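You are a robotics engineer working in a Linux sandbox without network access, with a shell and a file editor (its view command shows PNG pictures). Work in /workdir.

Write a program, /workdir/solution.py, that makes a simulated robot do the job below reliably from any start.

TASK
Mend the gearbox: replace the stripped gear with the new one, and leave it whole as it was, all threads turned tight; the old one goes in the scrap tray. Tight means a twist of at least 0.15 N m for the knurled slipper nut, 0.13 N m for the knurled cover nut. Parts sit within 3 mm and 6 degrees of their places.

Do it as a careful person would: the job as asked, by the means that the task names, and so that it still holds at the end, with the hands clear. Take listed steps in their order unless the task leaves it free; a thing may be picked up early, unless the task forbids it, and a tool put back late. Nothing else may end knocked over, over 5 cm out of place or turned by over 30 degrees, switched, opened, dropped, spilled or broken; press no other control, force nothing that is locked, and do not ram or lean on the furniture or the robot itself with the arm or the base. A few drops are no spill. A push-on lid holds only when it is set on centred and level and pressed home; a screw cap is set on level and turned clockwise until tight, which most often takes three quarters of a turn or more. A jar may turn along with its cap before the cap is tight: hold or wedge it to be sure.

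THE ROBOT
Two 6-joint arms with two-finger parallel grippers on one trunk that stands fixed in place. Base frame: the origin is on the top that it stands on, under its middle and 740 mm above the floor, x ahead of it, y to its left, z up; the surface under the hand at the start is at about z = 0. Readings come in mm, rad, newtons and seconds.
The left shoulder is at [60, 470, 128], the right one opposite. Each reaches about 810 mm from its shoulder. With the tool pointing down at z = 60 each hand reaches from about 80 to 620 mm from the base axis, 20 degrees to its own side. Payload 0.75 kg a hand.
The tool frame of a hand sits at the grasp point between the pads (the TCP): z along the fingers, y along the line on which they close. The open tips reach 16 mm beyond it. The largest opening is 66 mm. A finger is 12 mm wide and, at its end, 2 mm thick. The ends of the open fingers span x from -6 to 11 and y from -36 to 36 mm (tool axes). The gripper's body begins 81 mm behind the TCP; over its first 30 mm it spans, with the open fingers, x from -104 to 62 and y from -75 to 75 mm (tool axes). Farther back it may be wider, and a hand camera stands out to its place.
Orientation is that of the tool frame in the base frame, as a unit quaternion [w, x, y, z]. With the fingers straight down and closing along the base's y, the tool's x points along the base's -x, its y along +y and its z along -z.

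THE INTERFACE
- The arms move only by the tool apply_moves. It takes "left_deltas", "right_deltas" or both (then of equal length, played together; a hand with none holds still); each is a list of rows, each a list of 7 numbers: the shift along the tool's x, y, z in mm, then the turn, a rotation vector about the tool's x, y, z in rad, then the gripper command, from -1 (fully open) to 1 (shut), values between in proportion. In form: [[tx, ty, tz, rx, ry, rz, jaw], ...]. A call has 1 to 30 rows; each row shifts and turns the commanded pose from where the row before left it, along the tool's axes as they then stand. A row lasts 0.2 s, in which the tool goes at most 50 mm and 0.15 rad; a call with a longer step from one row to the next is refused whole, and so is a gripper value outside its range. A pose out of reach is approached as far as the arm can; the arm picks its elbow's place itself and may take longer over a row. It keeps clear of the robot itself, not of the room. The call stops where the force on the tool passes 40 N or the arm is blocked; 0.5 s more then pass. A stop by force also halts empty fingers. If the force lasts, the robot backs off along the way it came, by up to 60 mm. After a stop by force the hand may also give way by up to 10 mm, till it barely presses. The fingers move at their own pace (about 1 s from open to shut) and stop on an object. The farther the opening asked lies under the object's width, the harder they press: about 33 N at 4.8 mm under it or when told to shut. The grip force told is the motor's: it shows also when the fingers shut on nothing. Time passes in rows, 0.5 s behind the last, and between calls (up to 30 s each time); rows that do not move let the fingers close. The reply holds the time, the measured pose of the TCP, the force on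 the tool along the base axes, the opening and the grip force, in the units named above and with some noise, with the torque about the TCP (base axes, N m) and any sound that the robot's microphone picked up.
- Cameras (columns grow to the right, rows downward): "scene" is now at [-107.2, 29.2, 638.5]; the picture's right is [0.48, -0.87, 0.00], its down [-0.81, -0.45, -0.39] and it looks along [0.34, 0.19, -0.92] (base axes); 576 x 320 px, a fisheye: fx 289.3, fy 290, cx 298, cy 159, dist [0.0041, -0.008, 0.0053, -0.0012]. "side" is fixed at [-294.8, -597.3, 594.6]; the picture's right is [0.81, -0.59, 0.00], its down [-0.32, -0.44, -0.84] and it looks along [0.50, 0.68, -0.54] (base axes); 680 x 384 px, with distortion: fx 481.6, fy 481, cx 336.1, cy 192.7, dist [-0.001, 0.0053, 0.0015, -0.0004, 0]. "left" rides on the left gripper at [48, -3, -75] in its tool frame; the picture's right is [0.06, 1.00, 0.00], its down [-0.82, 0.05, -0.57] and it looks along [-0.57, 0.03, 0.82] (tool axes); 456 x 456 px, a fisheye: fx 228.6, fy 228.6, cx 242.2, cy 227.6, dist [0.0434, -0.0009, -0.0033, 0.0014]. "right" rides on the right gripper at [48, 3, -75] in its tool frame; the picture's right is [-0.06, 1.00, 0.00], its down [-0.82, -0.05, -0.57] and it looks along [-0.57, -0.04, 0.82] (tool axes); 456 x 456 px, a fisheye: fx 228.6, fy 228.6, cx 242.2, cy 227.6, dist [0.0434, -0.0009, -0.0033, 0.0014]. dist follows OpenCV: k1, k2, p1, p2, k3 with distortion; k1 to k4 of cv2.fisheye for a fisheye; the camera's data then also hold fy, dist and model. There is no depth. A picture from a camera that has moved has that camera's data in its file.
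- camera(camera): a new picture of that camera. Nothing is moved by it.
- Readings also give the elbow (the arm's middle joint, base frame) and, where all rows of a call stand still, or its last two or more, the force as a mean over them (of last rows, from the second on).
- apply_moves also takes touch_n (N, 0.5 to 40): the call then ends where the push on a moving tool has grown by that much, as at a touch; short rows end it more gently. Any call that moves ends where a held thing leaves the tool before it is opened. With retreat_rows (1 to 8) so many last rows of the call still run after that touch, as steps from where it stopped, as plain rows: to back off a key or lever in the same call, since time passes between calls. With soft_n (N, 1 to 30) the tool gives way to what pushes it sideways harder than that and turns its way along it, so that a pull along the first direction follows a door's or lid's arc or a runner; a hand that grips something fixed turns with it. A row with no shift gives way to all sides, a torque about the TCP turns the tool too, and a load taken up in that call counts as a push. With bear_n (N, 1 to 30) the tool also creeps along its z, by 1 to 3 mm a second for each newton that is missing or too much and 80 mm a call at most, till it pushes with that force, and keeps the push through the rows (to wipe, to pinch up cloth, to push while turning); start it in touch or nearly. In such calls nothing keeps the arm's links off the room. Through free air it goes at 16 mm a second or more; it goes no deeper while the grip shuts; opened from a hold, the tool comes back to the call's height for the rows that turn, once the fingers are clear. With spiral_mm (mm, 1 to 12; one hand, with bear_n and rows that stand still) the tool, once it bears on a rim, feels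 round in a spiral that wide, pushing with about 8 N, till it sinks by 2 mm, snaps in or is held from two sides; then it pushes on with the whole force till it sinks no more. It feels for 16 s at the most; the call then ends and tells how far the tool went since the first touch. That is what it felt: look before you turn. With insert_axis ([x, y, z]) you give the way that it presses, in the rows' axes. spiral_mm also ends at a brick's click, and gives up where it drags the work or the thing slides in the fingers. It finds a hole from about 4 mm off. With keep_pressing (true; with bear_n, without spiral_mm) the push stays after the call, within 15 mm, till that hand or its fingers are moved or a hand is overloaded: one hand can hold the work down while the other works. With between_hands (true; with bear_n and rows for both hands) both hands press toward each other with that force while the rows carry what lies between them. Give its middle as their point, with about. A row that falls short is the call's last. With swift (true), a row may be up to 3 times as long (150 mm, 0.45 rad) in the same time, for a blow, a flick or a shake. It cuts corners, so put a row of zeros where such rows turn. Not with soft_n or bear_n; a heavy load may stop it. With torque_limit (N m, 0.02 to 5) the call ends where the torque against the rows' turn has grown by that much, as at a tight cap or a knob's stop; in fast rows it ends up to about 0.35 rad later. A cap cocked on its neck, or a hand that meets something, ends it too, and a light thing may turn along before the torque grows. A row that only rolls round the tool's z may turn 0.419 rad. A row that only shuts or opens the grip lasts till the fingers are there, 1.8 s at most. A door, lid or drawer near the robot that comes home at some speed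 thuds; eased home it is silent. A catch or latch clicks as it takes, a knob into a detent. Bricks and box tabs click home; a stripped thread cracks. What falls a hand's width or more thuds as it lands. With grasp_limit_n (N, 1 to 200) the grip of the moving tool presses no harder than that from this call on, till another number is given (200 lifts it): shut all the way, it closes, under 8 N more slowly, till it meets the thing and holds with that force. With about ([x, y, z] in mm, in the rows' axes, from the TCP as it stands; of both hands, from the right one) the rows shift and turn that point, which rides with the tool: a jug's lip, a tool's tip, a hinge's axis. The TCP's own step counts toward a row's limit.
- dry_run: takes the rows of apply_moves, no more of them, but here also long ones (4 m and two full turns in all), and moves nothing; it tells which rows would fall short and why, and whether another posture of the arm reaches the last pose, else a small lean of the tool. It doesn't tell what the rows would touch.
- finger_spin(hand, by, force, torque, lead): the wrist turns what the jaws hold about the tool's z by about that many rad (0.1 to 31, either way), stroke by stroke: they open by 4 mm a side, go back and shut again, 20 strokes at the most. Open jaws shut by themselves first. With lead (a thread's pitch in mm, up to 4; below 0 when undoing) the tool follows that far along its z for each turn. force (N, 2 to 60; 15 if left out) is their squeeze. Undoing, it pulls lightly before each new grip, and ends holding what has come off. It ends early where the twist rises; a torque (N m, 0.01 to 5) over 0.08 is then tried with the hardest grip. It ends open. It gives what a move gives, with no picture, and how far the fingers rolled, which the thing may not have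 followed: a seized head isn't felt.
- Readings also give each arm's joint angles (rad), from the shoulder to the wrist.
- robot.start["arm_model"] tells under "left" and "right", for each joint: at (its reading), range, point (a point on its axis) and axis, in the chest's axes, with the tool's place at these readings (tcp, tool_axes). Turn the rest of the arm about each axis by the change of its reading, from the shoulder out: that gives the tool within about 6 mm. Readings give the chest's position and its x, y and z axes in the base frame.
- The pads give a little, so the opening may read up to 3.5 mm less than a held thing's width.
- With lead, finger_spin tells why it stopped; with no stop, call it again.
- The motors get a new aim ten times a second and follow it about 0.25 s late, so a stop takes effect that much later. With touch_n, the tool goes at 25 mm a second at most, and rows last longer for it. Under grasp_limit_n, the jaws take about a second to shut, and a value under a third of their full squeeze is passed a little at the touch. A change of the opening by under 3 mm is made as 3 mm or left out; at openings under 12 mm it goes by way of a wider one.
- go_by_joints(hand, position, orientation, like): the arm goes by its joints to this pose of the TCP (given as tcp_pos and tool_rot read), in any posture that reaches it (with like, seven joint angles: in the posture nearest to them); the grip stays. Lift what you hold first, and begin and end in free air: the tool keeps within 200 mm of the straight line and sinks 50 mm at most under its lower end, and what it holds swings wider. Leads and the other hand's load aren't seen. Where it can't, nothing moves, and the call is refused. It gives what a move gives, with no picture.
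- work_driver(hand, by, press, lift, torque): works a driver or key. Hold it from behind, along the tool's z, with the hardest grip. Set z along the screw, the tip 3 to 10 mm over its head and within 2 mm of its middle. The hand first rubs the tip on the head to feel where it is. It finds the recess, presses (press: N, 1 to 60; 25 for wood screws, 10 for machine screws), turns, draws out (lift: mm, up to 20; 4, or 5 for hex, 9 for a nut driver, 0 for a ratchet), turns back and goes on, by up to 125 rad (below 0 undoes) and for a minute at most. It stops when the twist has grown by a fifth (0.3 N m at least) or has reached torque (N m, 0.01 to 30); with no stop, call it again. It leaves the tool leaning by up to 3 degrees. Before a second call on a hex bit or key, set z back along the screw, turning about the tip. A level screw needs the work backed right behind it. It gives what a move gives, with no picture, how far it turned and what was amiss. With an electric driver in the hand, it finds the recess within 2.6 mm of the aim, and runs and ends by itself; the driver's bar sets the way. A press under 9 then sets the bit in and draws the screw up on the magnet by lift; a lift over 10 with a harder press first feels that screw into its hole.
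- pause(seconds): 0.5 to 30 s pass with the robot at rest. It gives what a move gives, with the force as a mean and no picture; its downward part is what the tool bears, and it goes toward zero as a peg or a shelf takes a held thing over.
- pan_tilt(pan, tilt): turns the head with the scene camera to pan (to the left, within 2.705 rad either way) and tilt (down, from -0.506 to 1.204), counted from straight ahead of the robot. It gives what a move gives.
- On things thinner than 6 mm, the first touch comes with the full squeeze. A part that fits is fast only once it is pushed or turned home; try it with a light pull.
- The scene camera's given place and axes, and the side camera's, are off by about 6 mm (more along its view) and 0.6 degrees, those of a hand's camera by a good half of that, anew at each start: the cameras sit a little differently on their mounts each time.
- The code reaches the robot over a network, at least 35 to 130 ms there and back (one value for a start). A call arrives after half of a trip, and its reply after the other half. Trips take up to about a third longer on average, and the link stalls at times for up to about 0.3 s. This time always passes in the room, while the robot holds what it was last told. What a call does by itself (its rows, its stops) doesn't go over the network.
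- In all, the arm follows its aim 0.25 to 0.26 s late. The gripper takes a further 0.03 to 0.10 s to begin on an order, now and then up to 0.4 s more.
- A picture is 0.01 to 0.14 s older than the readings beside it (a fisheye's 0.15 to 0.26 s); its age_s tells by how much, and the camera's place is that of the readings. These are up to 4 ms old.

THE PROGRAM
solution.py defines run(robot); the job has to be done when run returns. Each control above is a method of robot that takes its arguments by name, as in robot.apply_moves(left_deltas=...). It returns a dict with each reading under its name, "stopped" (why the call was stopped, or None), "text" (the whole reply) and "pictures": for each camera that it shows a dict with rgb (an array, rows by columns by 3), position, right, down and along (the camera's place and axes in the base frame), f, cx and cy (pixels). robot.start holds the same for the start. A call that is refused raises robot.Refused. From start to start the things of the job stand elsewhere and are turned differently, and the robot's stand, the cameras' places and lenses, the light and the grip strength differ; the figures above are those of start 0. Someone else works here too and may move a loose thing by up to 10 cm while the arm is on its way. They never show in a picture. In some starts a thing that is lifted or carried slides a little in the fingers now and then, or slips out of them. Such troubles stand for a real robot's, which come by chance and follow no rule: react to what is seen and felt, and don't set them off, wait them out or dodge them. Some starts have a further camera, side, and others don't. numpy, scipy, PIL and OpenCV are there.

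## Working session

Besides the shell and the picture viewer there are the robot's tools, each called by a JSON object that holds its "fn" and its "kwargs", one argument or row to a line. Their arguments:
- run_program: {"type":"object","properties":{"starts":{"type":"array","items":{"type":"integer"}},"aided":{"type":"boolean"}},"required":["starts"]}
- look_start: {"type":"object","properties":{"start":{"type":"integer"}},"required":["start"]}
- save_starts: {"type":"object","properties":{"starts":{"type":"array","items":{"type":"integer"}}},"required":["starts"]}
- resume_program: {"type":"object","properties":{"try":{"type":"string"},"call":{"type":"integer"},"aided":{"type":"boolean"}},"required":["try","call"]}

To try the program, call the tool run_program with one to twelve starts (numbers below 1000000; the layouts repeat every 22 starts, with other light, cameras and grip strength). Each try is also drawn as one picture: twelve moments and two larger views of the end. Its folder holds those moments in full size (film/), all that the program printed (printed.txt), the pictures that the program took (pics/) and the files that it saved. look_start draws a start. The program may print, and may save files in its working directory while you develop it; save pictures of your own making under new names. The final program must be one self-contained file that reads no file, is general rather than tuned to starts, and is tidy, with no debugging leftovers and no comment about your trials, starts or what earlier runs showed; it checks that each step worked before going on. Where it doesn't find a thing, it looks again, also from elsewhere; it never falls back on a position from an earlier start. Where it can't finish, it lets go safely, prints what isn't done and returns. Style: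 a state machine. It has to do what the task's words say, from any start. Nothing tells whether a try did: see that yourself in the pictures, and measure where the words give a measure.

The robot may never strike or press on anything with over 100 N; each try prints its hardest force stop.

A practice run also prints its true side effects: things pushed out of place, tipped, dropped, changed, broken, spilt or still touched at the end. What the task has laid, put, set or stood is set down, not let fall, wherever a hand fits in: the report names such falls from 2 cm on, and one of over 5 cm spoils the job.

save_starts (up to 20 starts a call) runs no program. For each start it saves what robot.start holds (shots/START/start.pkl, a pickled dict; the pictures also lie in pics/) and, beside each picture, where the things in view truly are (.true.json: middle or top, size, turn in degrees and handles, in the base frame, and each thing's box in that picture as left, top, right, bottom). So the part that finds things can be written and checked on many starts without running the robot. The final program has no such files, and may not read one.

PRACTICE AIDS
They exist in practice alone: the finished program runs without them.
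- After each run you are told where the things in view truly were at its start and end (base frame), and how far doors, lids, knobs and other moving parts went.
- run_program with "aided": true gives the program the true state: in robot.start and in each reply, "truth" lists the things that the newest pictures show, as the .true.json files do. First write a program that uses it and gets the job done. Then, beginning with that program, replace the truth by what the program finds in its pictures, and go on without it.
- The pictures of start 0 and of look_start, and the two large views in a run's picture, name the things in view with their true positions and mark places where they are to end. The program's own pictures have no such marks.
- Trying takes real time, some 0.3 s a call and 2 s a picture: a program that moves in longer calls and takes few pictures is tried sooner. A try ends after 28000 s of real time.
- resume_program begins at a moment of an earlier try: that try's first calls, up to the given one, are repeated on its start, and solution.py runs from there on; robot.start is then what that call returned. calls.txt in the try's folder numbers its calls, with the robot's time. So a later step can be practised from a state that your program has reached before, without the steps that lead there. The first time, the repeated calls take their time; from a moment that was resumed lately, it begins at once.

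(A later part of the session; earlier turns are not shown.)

```bash
cd /workdir/dev; ls -la . src; cat build.sh; wc -l src/*.py devlib.py x1.py m.py; cat src/10_math.py src/20_arm.py
```

```text
.:
total 136
drwxr-xr-x 3 agent agent  4096 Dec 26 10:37 .
drwxr-xr-x 7 agent agent  4096 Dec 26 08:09 ..
-rw-r--r-- 1 agent agent  3355 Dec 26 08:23 ba0.py
-rwxr-xr-x 1 agent agent    96 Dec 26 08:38 build.sh
-rw-r--r-- 1 agent agent  1087 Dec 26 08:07 cam.py
-rw-r--r-- 1 agent agent  1996 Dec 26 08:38 devlib.py
-rw-r--r-- 1 agent agent  1938 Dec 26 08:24 em0.py
-rw-r--r-- 1 agent agent   376 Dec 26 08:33 fg0.py
-rw-r--r-- 1 agent agent  2555 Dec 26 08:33 fg1.py
-rw-r--r-- 1 agent agent  8311 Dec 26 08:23 fit0.py
-rw-r--r-- 1 agent agent   752 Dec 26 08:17 fr1.py
-rw-r--r-- 1 agent agent   930 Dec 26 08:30 fr2.py
-rw-r--r-- 1 agent agent   509 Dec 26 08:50 fr3.py
-rw-r--r-- 1 agent agent  1510 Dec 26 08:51 fr4.py
-rw-r--r-- 1 agent agent   480 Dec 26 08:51 fr5.py
-rw-r--r-- 1 agent agent  1107 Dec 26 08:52 fr6.py
-rw-r--r-- 1 agent agent  1456 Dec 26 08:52 fr7.py
-rw-r--r-- 1 agent agent   420 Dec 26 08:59 fr8.py
-rw-r--r-- 1 agent agent  3954 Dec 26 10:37 kf0.py
-rw-r--r-- 1 agent agent  1558 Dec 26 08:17 kin.py
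-rw-r--r-- 1 agent agent  1588 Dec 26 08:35 lay.py
-rw-r--r-- 1 agent agent  1516 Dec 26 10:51 m.py
-rw-r--r-- 1 agent agent  1147 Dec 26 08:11 ov1.py
-rw-r--r-- 1 agent agent   943 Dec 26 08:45 rep.py
-rw-r--r-- 1 agent agent  1402 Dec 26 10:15 rep2.py
-rw-r--r-- 1 agent agent  1301 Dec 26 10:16 rep3.py
-rw-r--r-- 1 agent agent  1770 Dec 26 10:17 rep4.py
-rw-r--r-- 1 agent agent   975 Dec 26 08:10 sheet.py
drwxr-xr-x 2 agent agent  4096 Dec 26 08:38 src
-rw-r--r-- 1 agent agent 11172 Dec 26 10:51 x1.py

src:
total 48
drwxr-xr-x 2 agent agent  4096 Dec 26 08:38 .
drwxr-xr-x 3 agent agent  4096 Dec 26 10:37 ..
-rw-r--r-- 1 agent agent  2075 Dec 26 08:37 10_math.py
-rw-r--r-- 1 agent agent  8197 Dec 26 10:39 20_arm.py
-rw-r--r-- 1 agent agent 15265 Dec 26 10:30 30_vision.py
-rw-r--r-- 1 agent agent  1206 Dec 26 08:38 40_models.py
-rw-r--r-- 1 agent agent  2896 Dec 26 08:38 50_survey.py
#!/bin/bash
# build.sh extra files...
cd /workdir/dev; cat src/*.py "$@" > /workdir/solution.py
   76 src/10_math.py
  178 src/20_arm.py
  305 src/30_vision.py
   29 src/40_models.py
   61 src/50_survey.py
   39 devlib.py
  154 x1.py
   23 m.py
  865 total
"""Replace the stripped gear of the gearbox with the new one."""
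import cv2
import numpy as np
from scipy.ndimage import gaussian_filter, gaussian_filter1d, map_coordinates
from scipy.optimize import least_squares
from scipy.spatial.transform import Rotation

UP = np.array([0.0, 0.0, 1.0])
DEG = np.pi / 180


class Trouble(Exception):
    """A step did not work."""


# ---------------------------------------------------------------- geometry

def rot(vector):
    return cv2.Rodrigues(np.asarray(vector, float))[0]


def rotvec(matrix):
    return cv2.Rodrigues(np.ascontiguousarray(matrix))[0].ravel()


def wrap(angle):
    return (angle + np.pi) % (2 * np.pi) - np.pi


def nearest_rotation(matrix):
    u, _, vt = np.linalg.svd(matrix)
    return u @ vt


class Pose:
    """A rigid frame: origin p in mm, axes in the columns of R."""

    def __init__(self, p=(0, 0, 0), R=None):
        self.p = np.array(p, float)
        self.R = np.eye(3) if R is None else R

    @staticmethod
    def upright(x, y, z=0.0, yaw=0.0):
        return Pose((x, y, z), rot(UP * yaw))

    def __mul__(self, other):
        return Pose(self.p + self.R @ other.p, self.R @ other.R)

    def __call__(self, points):
        return np.asarray(points, float) @ self.R.T + self.p

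    def inv(self):
        return Pose(-self.R.T @ self.p, self.R.T)

    def shifted(self, shift):
        return Pose(self.p + shift, self.R)

    def nudged(self, step):
        """Shifted by step[:3] and turned about its own origin by step[3:], in the outer axes."""
        return Pose(self.p + step[:3], rot(step[3:]) @ self.R)

    def step_to(self, other):
        return np.r_[other.p - self.p, rotvec(other.R @ self.R.T)]

    @property
    def yaw(self):
        return np.arctan2(self.R[1, 0], self.R[0, 0])

    @property
    def tilt(self):
        return np.arccos(min(1.0, abs(self.R[2, 2])))


def grip_axes(yaw, lean=0.0):
    """Tool axes with the fingers down, leaning about the level line on which they close."""
    return rot(UP * yaw) @ rot((0, lean, 0)) @ np.diag([-1.0, 1.0, -1.0])


# ---------------------------------------------------------------- the arms

JOINTS = [0, 1, 3, 4, 5, 6]
TIP = Pose((2.5, 0, 16))        # the middle between the fingertips, from the TCP
WIDEST = 66.0
BASE_TURN_LIMIT = 1.33          # beyond it the arm would meet the trunk
WRIST_REACH = 596.0


class Arm:
    """One arm. Its poses are those of the fingertips, corrected by the calibration."""

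    def __init__(self, robot, side):
        self.robot, self.side = robot, side
        model = robot.start['arm_model'][side]
        chest = np.array(robot.start['chest position'], float)
        self.home = np.array(model['at'])[JOINTS]
        self.range = np.array(model['range'])[JOINTS]
        self.axes = np.array(model['axis'])[JOINTS]
        self.axes /= np.linalg.norm(self.axes, axis=1)[:, None]
        self.pivots = np.array(model['point'])[JOINTS] + chest
        self.tool = Pose(model['tcp'] + chest, nearest_rotation(np.array(model['tool_axes']).T))
        self.shoulder = self.pivots[1]
        self.sign = np.sign(self.shoulder[1])
        self.offset = np.zeros(6)       # true joint angles less the read ones
        self.mount = None               # the camera's pose from the fingertips
        self.jaw = -1.0
        self.read(robot.start)
        self.aim, self.sent = self.q.copy(), self.tcp

    # -- kinematics

    def chain(self, q):
        """The TCP's pose at joint angles q, and each joint's axis and pivot."""
        R, t = np.eye(3), np.zeros(3)
        axes, pivots = np.empty((6, 3)), np.empty((6, 3))
        for i, turn in enumerate(q - self.home):
            axes[i], pivots[i] = R @ self.axes[i], R @ self.pivots[i] + t
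            R = R @ rot(self.axes[i] * turn)
            t = pivots[i] - R @ self.pivots[i]
        return Pose(t, R) * self.tool, axes, pivots

    def jacobian(self, q, point=TIP):
        tcp, axes, pivots = self.chain(q)
        pose = tcp * point
        return pose, np.vstack([np.cross(axes, pose.p - pivots).T, axes.T])

    def pose_at(self, q):
        return self.chain(q + self.offset)[0] * TIP

    @property
    def pose(self):
        return self.pose_at(self.q)

    def solve(self, pose, seed=None):
        """Joint readings that put the fingertips at the pose, or None if it is out of reach."""
        wrist = pose((0, 0, -216)) - self.shoulder
        if np.linalg.norm(wrist) > WRIST_REACH + 4:
            return None
        if seed is None:
            q = np.array([np.arctan2(-self.sign * wrist[1], wrist[0]), 0.3, 1.1, 0, 1.7, 0])
            tcp, axes, _ = self.chain(q)
            q[5] = rotvec(pose.R @ tcp.R.T) @ axes[5]
        else:
            q = seed + self.offset
        for _ in range(40):
            at, J = self.jacobian(q)
            step = np.linalg.lstsq(J, at.step_to(pose), rcond=None)[0]
            size = np.abs(step).max()
            q += step * min(1.0, 0.3 / (size + 1e-12))
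            if size < 1e-5:
                q -= self.offset
                return q if q[0] < BASE_TURN_LIMIT and self.within_range(q) else None
        return None

    def within_range(self, q):
        return np.all(q > self.range[:, 0] + 0.03) and np.all(q < self.range[:, 1] - 0.03)

    def read(self, reply):
        """Take in the readings; the TCP's pose refines the rounded joint angles."""
        self.reply = reply
        w, x, y, z = reply[self.side + '_tool_rot']
        self.tcp = Pose(reply[self.side + '_tcp_pos'], Rotation.from_quat([x, y, z, w]).as_matrix())
        q = np.array(reply[self.side + '_joint angles'])[JOINTS]
        at, J = self.jacobian(q, Pose())
        weight = 1 / np.array([0.12] * 3 + [0.001] * 3)
        system = np.vstack([J * weight[:, None], np.eye(6) / 0.0006])
        self.q = q + np.linalg.lstsq(system, np.r_[at.step_to(self.tcp) * weight, np.zeros(6)], rcond=None)[0]
        self.gap = reply[self.side + '_finger_gap']

    # -- motion

    def friction(self, q):
        """The middle and the half width of the band in which each joint rests behind its aim."""
        reach = np.linalg.norm((self.chain(q)[2][4] - self.shoulder)[:2]) / 400
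        return np.array([0, -7.5 * reach, 0, 0, 0, 0]) / 1000, np.array([2, 10.5 * reach, 5.4, 1.7, 1.7, 2]) / 1000

    def send(self, aims, **options):
        """Play joint aims, a row each, or more where the step is long. Tells whether all were played."""
        rows, aim = [], self.aim
        for goal in aims:
            step = self.chain(aim)[0].step_to(self.chain(goal)[0])
            count = int(max(np.linalg.norm(step[:3]) / 45, np.linalg.norm(step[3:]) / 0.145)) + 1
            rows += [aim + (goal - aim) * (i + 1) / count for i in range(count)]
            aim = goal
        for first in range(0, len(rows), 30):
            deltas = []
            for aim in rows[first:first + 30]:
                tcp = self.chain(aim)[0]
                step = self.sent.inv() * tcp
                deltas.append([float(v) for v in (*step.p, *rotvec(step.R), self.jaw)])
                self.aim, self.sent = aim, tcp
            self.read(self.robot.apply_moves(**{self.side + '_deltas': deltas}, **options))
            if self.reply['stopped'] or 'out of reach' in self.reply['text']:
                self.aim, self.sent = self.q.copy(), self.tcp
                return False
        return True

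    def follow(self, path, free=True, rest=True):
        """Run through joint readings, with the aim led by the friction of each joint that moves.

        In free air, where the arm stops tells how far the command has drifted from our record of it.
        """
        steps = np.diff([self.q, *path], axis=0)
        aims, way, steady = [], np.zeros(6), np.zeros(6)
        for i, q in enumerate(path):
            ahead = steps[i:i + 3].sum(0)
            now = np.where(np.abs(ahead) > 3e-4, np.sign(ahead), way)
            steady = np.where(now * way < 0, -3, steady + 1)
            way = now
            sag, band = self.friction(q)
            aims.append(q + sag + way * band)
        aims += aims[-1:] * (3 if np.abs(steps.sum(0)).max() > 0.02 else 2)
        done = self.send(aims + [q + sag] * rest)
        if done and free:
            lag = q + way * band - self.q
            drift = np.where((steady > 0) & (way != 0), 0.75 * (lag - way * band), lag - np.clip(lag, -band, band))
            self.aim = self.aim - drift
            self.sent = self.chain(self.aim)[0]
        return done

    def line(self, targets, step, turn=0.13):
        """Joint readings along straight lines through the target poses."""
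        path, at, q = [], self.pose, self.q
        for target in targets:
            way = at.step_to(target)
            count = int(max(1, np.linalg.norm(way[:3]) / step + 0.999, np.linalg.norm(way[3:]) / turn + 0.999))
            for i in range(count):
                q = self.solve(at.nudged(way * (i + 1) / count), q)
                if q is None:
                    raise Trouble(f'the {self.side} hand cannot reach {np.round(target.p)}')
                path.append(q)
            at = target
        return path

    def move(self, *targets, step=30.0, free=True):
        return self.follow(self.line(targets, step), free)

    def settle(self, target, within=0.3, tries=4):
        """Work off what is left of the way to the target; the wrist only if it is plainly off."""
        for _ in range(tries):
            at, J = self.jacobian(self.q + self.offset)
            miss = at.step_to(target)
            if np.linalg.norm(miss[:3]) < within and np.linalg.norm(miss[3:]) < 0.012:
                break
            step = np.linalg.solve(J, miss)
            step[3:] *= np.abs(step[3:]) > 0.006
            step[:3] = np.linalg.solve(J[:3, :3], miss[:3] - J[:3, 3:] @ step[3:])
            step[:3] *= np.abs(step[:3]) * np.linalg.norm(J[:3, :3], axis=0) > within / 2.5
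            self.follow([self.q + step])
        return np.linalg.norm(self.pose.p - target.p)

    def set_gap(self, gap, force=None):
        """Open or shut the fingers to a gap; with a force, they press no harder."""
        self.jaw = float(np.clip(1 - 2 * gap / WIDEST, -1, 1))
        self.send([self.aim], **({} if force is None else {'grasp_limit_n': force}))
```

```bash
cd /workdir/dev; cat src/00*.py src/30_vision.py src/40_models.py src/50_survey.py
```

```text
# ---------------------------------------------------------------- pictures

FINGER = np.array([[12.4, 18.6, -38], [4.85, 2, 0], [4.85, 0, 0], [-4.85, 0, 0], [-21.6, 4.6, -46]])


def finger_outline(gap, side):
    return (FINGER + (0, gap / 2, 0)) * (1, side, 1)


class Shot:
    """A picture, with the camera's pose and colour channels in which the things stand out."""

    def __init__(self, picture):
        self.rgb = picture['rgb']
        self.focal = np.array([picture['f'], picture.get('fy', picture['f'])])
        self.centre = np.array([picture['cx'], picture['cy']])
        self.dist = picture['dist']
        axes = np.array([picture['right'], picture['down'], picture['along']], float).T
        self.camera = Pose(picture['position'], nearest_rotation(axes))
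        self.size = np.array(self.rgb.shape[1::-1])
        self.masked = np.zeros(self.rgb.shape[:2], np.uint8)
        self.channels = {}

    def channel(self, name):
        if name.startswith('not '):
            return -self.channel(name[4:])
        if name not in self.channels:
            r, g, b = np.moveaxis(self.rgb.astype(np.float32), 2, 0)
            grey = (r + g + b) / 3
            self.channels[name] = {
                'R': lambda: np.log(r + 30), 'G': lambda: np.log(g + 30), 'B': lambda: np.log(b + 30),
                'light': lambda: np.log(grey + 12),
                'dark': lambda: -np.log(grey + 12),
                'black': lambda: -grey / 100,
                'blue': lambda: (b - r) / (grey + 25),
                'yellow': lambda: (r - b) / (grey + 25) * 1.3,
                'red': lambda: (r - g) / (grey + 25),
                'green': lambda: (g - (r + b) / 2) / (grey + 25) * 1.5}[name]()
        return self.channels[name]

    def lens(self, points):
        """Pixels of points given in the camera's axes."""
        radius = np.hypot(points[..., 0], points[..., 1]) + 1e-9
        angle = np.arctan2(radius, points[..., 2])
        bent = angle * np.polyval([*self.dist[::-1], 1], angle ** 2)
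        return points[..., :2] * (bent / radius)[..., None] * self.focal + self.centre

    def project(self, points):
        return self.lens(self.camera.inv()(points))

    def on_level(self, pixels, z):
        """Where the rays through the pixels meet the level z."""
        flat = (np.asarray(pixels, float) - self.centre) / self.focal
        bent = np.linalg.norm(flat, axis=-1, keepdims=True) + 1e-9
        angle = bent
        for _ in range(5):
            angle = bent / np.polyval([*self.dist[::-1], 1], angle ** 2)
        rays = np.concatenate([flat / bent * np.sin(angle), np.cos(angle)], -1) @ self.camera.R.T
        return self.camera.p + rays * ((z - self.camera.p[2]) / np.minimum(rays[..., 2:], -1e-3))

    def mask_hand(self, mount, gap):
        """Mask what the fingers and the lens's rim hide."""
        width, height = self.size
        rows, columns = np.mgrid[:height, :width]
        masked = (np.hypot(columns - self.centre[0], rows - self.centre[1]) > 255) | (rows > 385)
        masked = masked.astype(np.uint8)
        for side, border in ((-1, 0), (1, width)):
            corners = finger_outline(gap, side)
            corners[4] += (corners[4] - corners[3]) * 0.15
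            dense = np.vstack([np.linspace(a, b, 6) for a, b in zip(corners, corners[1:])])
            line = self.lens(mount.inv()(dense))
            polygon = np.vstack([[border, line[0, 1] - 10], line, [line[-1, 0], height], [border, height]])
            cv2.fillPoly(masked, [np.round(polygon).astype(np.int32)], 1)
        self.masked = cv2.dilate(masked, cv2.getStructuringElement(cv2.MORPH_ELLIPSE, (7, 7)))

    def shows(self, pixels):
        inside = np.all((pixels > 5) & (pixels < self.size - 6), axis=-1)
        index = np.clip(np.round(pixels).astype(int), 0, self.size - 1)
        return inside & (self.masked[index[..., 1], index[..., 0]] == 0)

    def find_edges(self, channel, pixels, normals, reach):
        """The steepest fall of the channel along each normal: its pixel and a weight."""
        steps = np.arange(-reach - 2, reach + 2.01, 0.5)
        across = normals[:, ::-1] * (-1, 1)
        grid = (pixels[:, None, None] + normals[:, None, None] * steps[:, None, None]
                + across[:, None, None] * np.array([-1.2, 0, 1.2])[:, None])
        falls = []
        for name in ('R', 'G', 'B') if channel == 'any' else (channel,):
            values = map_coordinates(self.channel(name), [grid[..., 1], grid[..., 0]], order=1, mode='nearest')
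            falls.append(-2 * gaussian_filter1d(values.mean(2), 1.6, axis=1, order=1, mode='nearest'))
        fall = np.sqrt(np.mean(np.square(falls), 0)) if channel == 'any' else falls[0]
        peak = (fall >= np.roll(fall, 1, 1)) & (fall >= np.roll(fall, -1, 1)) & (np.abs(steps) <= reach)
        score = np.minimum(fall, 0.25) * peak * np.exp(-0.6 * (steps / reach) ** 2)
        best, row = np.clip(score.argmax(1), 1, len(steps) - 2), np.arange(len(pixels))
        before, top, after = fall[row, best - 1], fall[row, best], fall[row, best + 1]
        finer = np.clip(0.5 * (before - after) / np.minimum(before - 2 * top + after, -1e-9), -1, 1)
        found = pixels + normals * (steps[best] + finer / 2)[:, None]
        return found, np.clip((top - 0.012) / 0.04, 0, 1) * peak[row, best]


class Prism:
    """An upright convex piece of a thing. Its rim is looked for as a fall of one channel outward.

    rim: 'outline' (far top and near foot), 'top', 'far', 'near' or None. A hole hides nothing.
    """

    def __init__(self, outline, foot, top, channel=None, rim=None, solid=True):
        self.points, self.normals = outline
        self.foot, self.top, self.channel, self.rim, self.solid = foot, top, channel, rim, solid
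        self.faces = np.vstack([np.c_[self.normals, np.zeros(len(self.normals))], UP, -UP])
        self.depths = np.r_[(self.points * self.normals).sum(1), top, -foot]

    def edge(self, eye):
        """Rim points that are seen from the eye, and their outward normals."""
        near = ((eye[:2] - self.points) * self.normals).sum(1) > 0
        z = np.where(near & (self.rim != 'top'), self.foot, self.top)
        keep = {'far': ~near, 'near': near}.get(self.rim, np.ones(len(z), bool))
        return np.c_[self.points, z][keep], self.faces[:-2][keep]

    def hides(self, eye, points, margin):
        room = self.depths + margin - self.faces @ eye
        rate = (points - eye) @ self.faces.T
        with np.errstate(all='ignore'):
            at = room / rate
        enter = np.maximum(np.where(rate < 0, at, 0).max(1), 0)
        leave = np.where(rate > 0, at, 1).min(1)
        return enter < np.minimum(leave, 1 - (2 * margin + 0.5) / np.linalg.norm(points - eye, axis=1))


def circle(radius, x=0.0, y=0.0, count=36):
    angles = (np.arange(count) + 0.5) * 2 * np.pi / count
    normals = np.c_[np.cos(angles), np.sin(angles)]
    return normals * radius + (x, y), normals


def rectangle(length, width, corner=0.0, x=0.0):
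    points, normals = [], []
    for side in (1, -1):
        for along in np.linspace(-0.47, 0.47, 16):
            points.append((x + along * (length - 2 * corner), side * width / 2))
            normals.append((0.0, side))
        for along in np.linspace(-0.45, 0.45, 10):
            points.append((x + side * length / 2, along * (width - 2 * corner)))
            normals.append((side, 0.0))
    return np.array(points), np.array(normals)


def egg(x0, r0, x1, r1):
    """The hull of two circles on the x axis."""
    split = np.arccos((r0 - r1) / (x1 - x0))
    large, small = np.linspace(split, 2 * np.pi - split, 26), np.linspace(-split, split, 10)
    angles = np.r_[large, small, [split] * 9, [-split] * 9]
    share = np.r_[[0] * 26, [1] * 10, np.linspace(0.1, 0.9, 9), np.linspace(0.1, 0.9, 9)]
    normals = np.c_[np.cos(angles), np.sin(angles)]
    return normals * (r0 + (r1 - r0) * share)[:, None] + np.c_[x0 + (x1 - x0) * share, 0 * share], normals


class Edges:
    """Rim points of a model as a shot should show them, and where it does show them."""

    def __init__(self, shot, model, pose, others=()):
        self.shot = shot
        to_camera = shot.camera.inv() * pose
        eye = to_camera.inv().p
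        points, normals, channels = [np.zeros((0, 3))], [np.zeros((0, 3))], []
        for prism in model:
            if prism.rim is None:
                continue
            rim, outward = prism.edge(eye)
            seen = shot.shows(shot.lens(to_camera(rim)))
            for other in model:
                if other is not prism and other.solid and seen.any():
                    seen &= ~other.hides(eye, rim, 0.6)
            for blocker, place in others:
                back = place.inv()
                for other in blocker:
                    if other.solid and seen.any():
                        seen &= ~other.hides(back(shot.camera.p), back(pose(rim)), 1.2)
            points.append(rim[seen])
            normals.append(outward[seen])
            channels += [prism.channel] * seen.sum()
        self.points, outward, self.channels = np.vstack(points), np.vstack(normals), np.array(channels)
        self.pixels = shot.lens(to_camera(self.points))
        along = shot.lens(to_camera(self.points + 0.2 * np.cross(UP, outward))) - self.pixels
        out = shot.lens(to_camera(self.points + 0.2 * outward)) - self.pixels
        self.normals = along[:, ::-1] * (1, -1) / np.linalg.norm(along, axis=1)[:, None]
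        self.normals *= np.sign((self.normals * out).sum(1))[:, None]
        self.found, self.weights = self.pixels.copy(), np.zeros(len(self.points))

    def match(self, reach):
        for channel in set(self.channels):
            own = self.channels == channel
            self.found[own], self.weights[own] = self.shot.find_edges(
                channel, self.pixels[own], self.normals[own], reach)
        return self

    def misses(self, to_camera):
        return ((self.shot.lens(to_camera(self.points)) - self.found) * self.normals).sum(1)

    def scores(self, pixels):
        """How well the picture's edges back each of many sets of pixels for the points."""
        index = np.clip(np.round(pixels).astype(int), 0, self.shot.size - 1)
        total = np.zeros(len(pixels))
        for channel in set(self.channels):
            own = self.channels == channel
            dx, dy = (gaussian_filter(self.shot.channel(channel), 1.6, order=order) * (self.shot.masked == 0)
                      for order in ((0, 1), (1, 0)))
            x, y = index[:, own, 0], index[:, own, 1]
            fall = -dx[y, x] * self.normals[own, 0] - dy[y, x] * self.normals[own, 1]
            total += np.clip(fall, 0, 0.06).sum(1)
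        return total


class Fit:
    """The pose of a model that best matches a shot, near a guess.

    spread: how far each of the six freedoms may be off the guess (mm, rad; in the base axes).
    """

    def __init__(self, shot, model, guess, spread, others=(), reaches=(6, 4, 2.5, 2), start=None):
        spread = np.asarray(spread, float)
        state = guess.step_to(start) / spread if start else np.zeros(6)
        back = shot.camera.inv()
        self.pose, self.good, self.count = start or guess, 0, 0
        for reach in reaches:
            edges = self.edges = Edges(shot, model, self.pose, others).match(reach)
            if len(edges.points) < 6:
                return
            for _ in range(4):
                def misses(x):
                    return edges.misses(back * guess.nudged(x * spread))
                miss = misses(state)
                slope = np.stack([(misses(state + unit) - miss) / 1e-3 for unit in np.eye(6) * 1e-3], 1)
                weight = edges.weights / (1 + (miss / (0.25 * reach)) ** 2) / (0.5 * reach) ** 2
                information = slope.T @ (slope * weight[:, None]) + np.eye(6)
                state = state - np.linalg.solve(information, slope.T @ (weight * miss) + state)
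            self.pose = guess.nudged(state * spread)
        self.good = int(((np.abs(edges.misses(back * self.pose)) < 0.9) & (edges.weights > 0.3)).sum())
        self.count = len(edges.points)
        self.doubt = np.sqrt(np.diag(np.linalg.inv(information))) * spread

    @property
    def share(self):
        return self.good / max(self.count, 1)


def search(shot, model, guess, shift, turn=0.0, others=(), step=1.5):
    """The best of a grid of level shifts and turns of the guess."""
    edges = Edges(shot, model, guess, others)
    if len(edges.points) < 6:
        return guess
    shifts = np.arange(-(shift // step), shift // step + 1) * step
    shifts = np.array([(x, y, 0) for x in shifts for y in shifts])
    best = (-1, None)
    turns = np.arange(-(turn // (1.5 * DEG)), turn // (1.5 * DEG) + 1) * 1.5 * DEG
    pixels = [shot.project(guess.nudged(np.r_[0, 0, 0, 0, 0, a])(edges.points) + shifts[:, None]) for a in turns]
    best = int(edges.scores(np.concatenate(pixels)).argmax())
    return guess.nudged(np.r_[shifts[best % len(shifts)], 0, 0, turns[best // len(shifts)]])


def fit_fingers(shots, mount):
    """The camera's pose from the fingertips, by the fingers' outlines in shots with their gaps."""
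    spread = np.array([4, 4, 5] + [0.35 * DEG] * 3)

    def samples(gap):
        points, tangents = [], []
        for side in (1, -1):
            corners = finger_outline(gap, side)
            for i, shares in ((0, np.linspace(0.2, 0.9, 10)), (2, np.linspace(0.25, 0.8, 5)),
                              (3, np.linspace(0.06, 1, 14))):
                run = corners[i + 1] - corners[i]
                points.append(corners[i] + run * shares[:, None])
                tangents.append(np.tile(run * side, (len(shares), 1)))
        return np.vstack(points), np.vstack(tangents)

    def outline(shot, gap, camera):
        points, tangents = samples(gap)
        pixels = shot.lens(camera.inv()(points))
        along = shot.lens(camera.inv()(points + 0.01 * tangents)) - pixels
        return points, pixels, along[:, ::-1] * (-1, 1) / np.linalg.norm(along, axis=1)[:, None]

    grid = np.mgrid[-8:8.1:1, -8:8.1:1, -14:14.1:2].reshape(3, -1).T @ mount.R.T
    total = 0
    for shot, gap in shots[:3]:
        points, _, normals = outline(shot, gap, mount)
        pixels = shot.lens(mount.inv()(points - grid[:, None]))
        dark = shot.channel('black')
        inner, outer = (map_coordinates(dark, (pixels + s * normals)[..., ::-1].transpose(2, 0, 1), order=1)
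                        for s in (-2, 2))
        total = total + np.clip(inner - outer, 0, 0.5).sum(1)
    state = np.r_[grid[total.argmax()], 0, 0, 0] / spread
    for reach in (4, 2, 2):
        matches = []
        for shot, gap in shots:
            points, pixels, normals = outline(shot, gap, mount.nudged(state * spread))
            matches.append((shot, points, normals, *shot.find_edges('black', pixels, normals, reach)))

        def misses(x):
            back = mount.nudged(x * spread).inv()
            return np.concatenate([((shot.lens(back(points)) - found) * normals).sum(1) * weights
                                   for shot, points, normals, found, weights in matches] + [0.3 * x])
        state = least_squares(misses, state, loss='cauchy', f_scale=0.25 * reach).x
    return mount.nudged(state * spread)


# ---------------------------------------------------------------- the things

STUD_X = 56.0       # the cover's stud, from the shaft along the gearbox

CASE = [
    Prism(rectangle(175, 101, x=-3), 4, 10, 'dark', 'outline', solid=False),
    Prism(egg(0, 35.8, 55.5, 18.1), 62.8, 66, 'blue', 'outline'),
    Prism(circle(7, -52, count=16), 56, 76.7, 'light', 'top'),
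    Prism(circle(3.9, -52, count=12), 56, 76.7, 'dark', 'top', solid=False),
    Prism(circle(33, -45), 8, 56),
    Prism(egg(-3, 24, 42, 22), 8, 60)]
COVER = [
    Prism(egg(0, 33.4, 56, 15.6), 0, 33, 'light', 'top'),
    Prism(circle(14.6), 33, 72, 'light', 'top')]
COVER_NUT = [Prism(circle(9.5, count=24), 0, 13, 'blue', 'outline')]
BOARD = [Prism(rectangle(181, 121), 2, 6, 'yellow', 'outline', solid=False)]
TRAY = [Prism(rectangle(148.6, 109.4, 14), 23, 24.5, 'red', 'far'),
        Prism(rectangle(147, 106.8, 14), 3.8, 5, 'red', 'near', solid=False)]


def placed(model, x, z):
    """The model's pieces moved along x and up."""
    return [Prism((p.points + (x, 0), p.normals), p.foot + z, p.top + z, p.channel, p.rim, p.solid)
            for p in model]


WHOLE = CASE + placed(COVER, 0, 66) + placed(COVER_NUT, STUD_X, 99)


# ---------------------------------------------------------------- calibration

class Survey:
    """Finds the arms' joint offsets and the fixed things' places from many hand pictures."""

    def __init__(self, arms, places, models):
        self.arms, self.places, self.models = arms, places, models
        self.first = dict(places)
        self.views = []

    def add(self, arm, shot):
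        rough = sum(view[0] is arm for view in self.views) < 2
        self.views.append((arm, arm.q.copy(), shot, {}))
        for name, model in self.models.items():
            guess = self.places[name]
            others = [(self.models[n], self.places[n]) for n in self.models if n != name]
            if len(Edges(shot, model, guess, others).points) < 30:
                continue
            start = search(shot, model, guess, 45 if rough else 18, (9 if rough else 5) * DEG, others, 3)
            fit = Fit(shot, model, start, [6, 6, 12] + [4 * DEG] * 3, others, (8, 5, 3, 2))
            if fit.share > 0.55 and fit.good > 22:
                self.views[-1][3][name] = fit.edges
        self.solve()
        return bool(self.views[-1][3])

    def refine(self):
        for arm, q, shot, seen in self.views:
            shot.camera = arm.pose_at(q) * arm.mount
            for name in seen:
                others = [(self.models[n], self.places[n]) for n in self.models if n != name]
                seen[name] = Edges(shot, self.models[name], self.places[name], others).match(3)
        return self.solve()

    def solve(self):
        names = list(self.places)

        def unpack(x):
            offsets = {arm: x[6 * i:6 * i + 6] / 100 for i, arm in enumerate(self.arms)}
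            rest = x[6 * len(self.arms):].reshape(-1, 3)
            return offsets, {name: self.first[name].nudged(np.array([dx, dy, 0, 0, 0, turn / 100]))
                             for name, (dx, dy, turn) in zip(names, rest)}

        def misses(x):
            offsets, places = unpack(x)
            parts = [x / prior]
            for arm, q, _, seen in self.views:
                back = (arm.chain(q + offsets[arm])[0] * TIP * arm.mount).inv()
                parts += [edges.misses(back * places[name]) * edges.weights / 3 for name, edges in seen.items()]
            return np.concatenate(parts)

        prior = np.array([3, 3, 3, 10, 10, 10] * len(self.arms) + [30, 30, 15] * len(names), float)
        x = np.concatenate([arm.offset * 100 for arm in self.arms]
                           + [self.first[n].step_to(self.places[n])[[0, 1, 5]] * (1, 1, 100) for n in names])
        result = least_squares(misses, x, loss='soft_l1', f_scale=0.4, max_nfev=12)
        offsets, places = unpack(result.x)
        self.places.update(places)
        for arm in self.arms:
            arm.offset = offsets[arm]
        return 3 * np.median(np.abs(result.fun[len(x):])) if len(result.fun) > len(x) else np.infcat: 'src/00*.py': No such file or directory
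```

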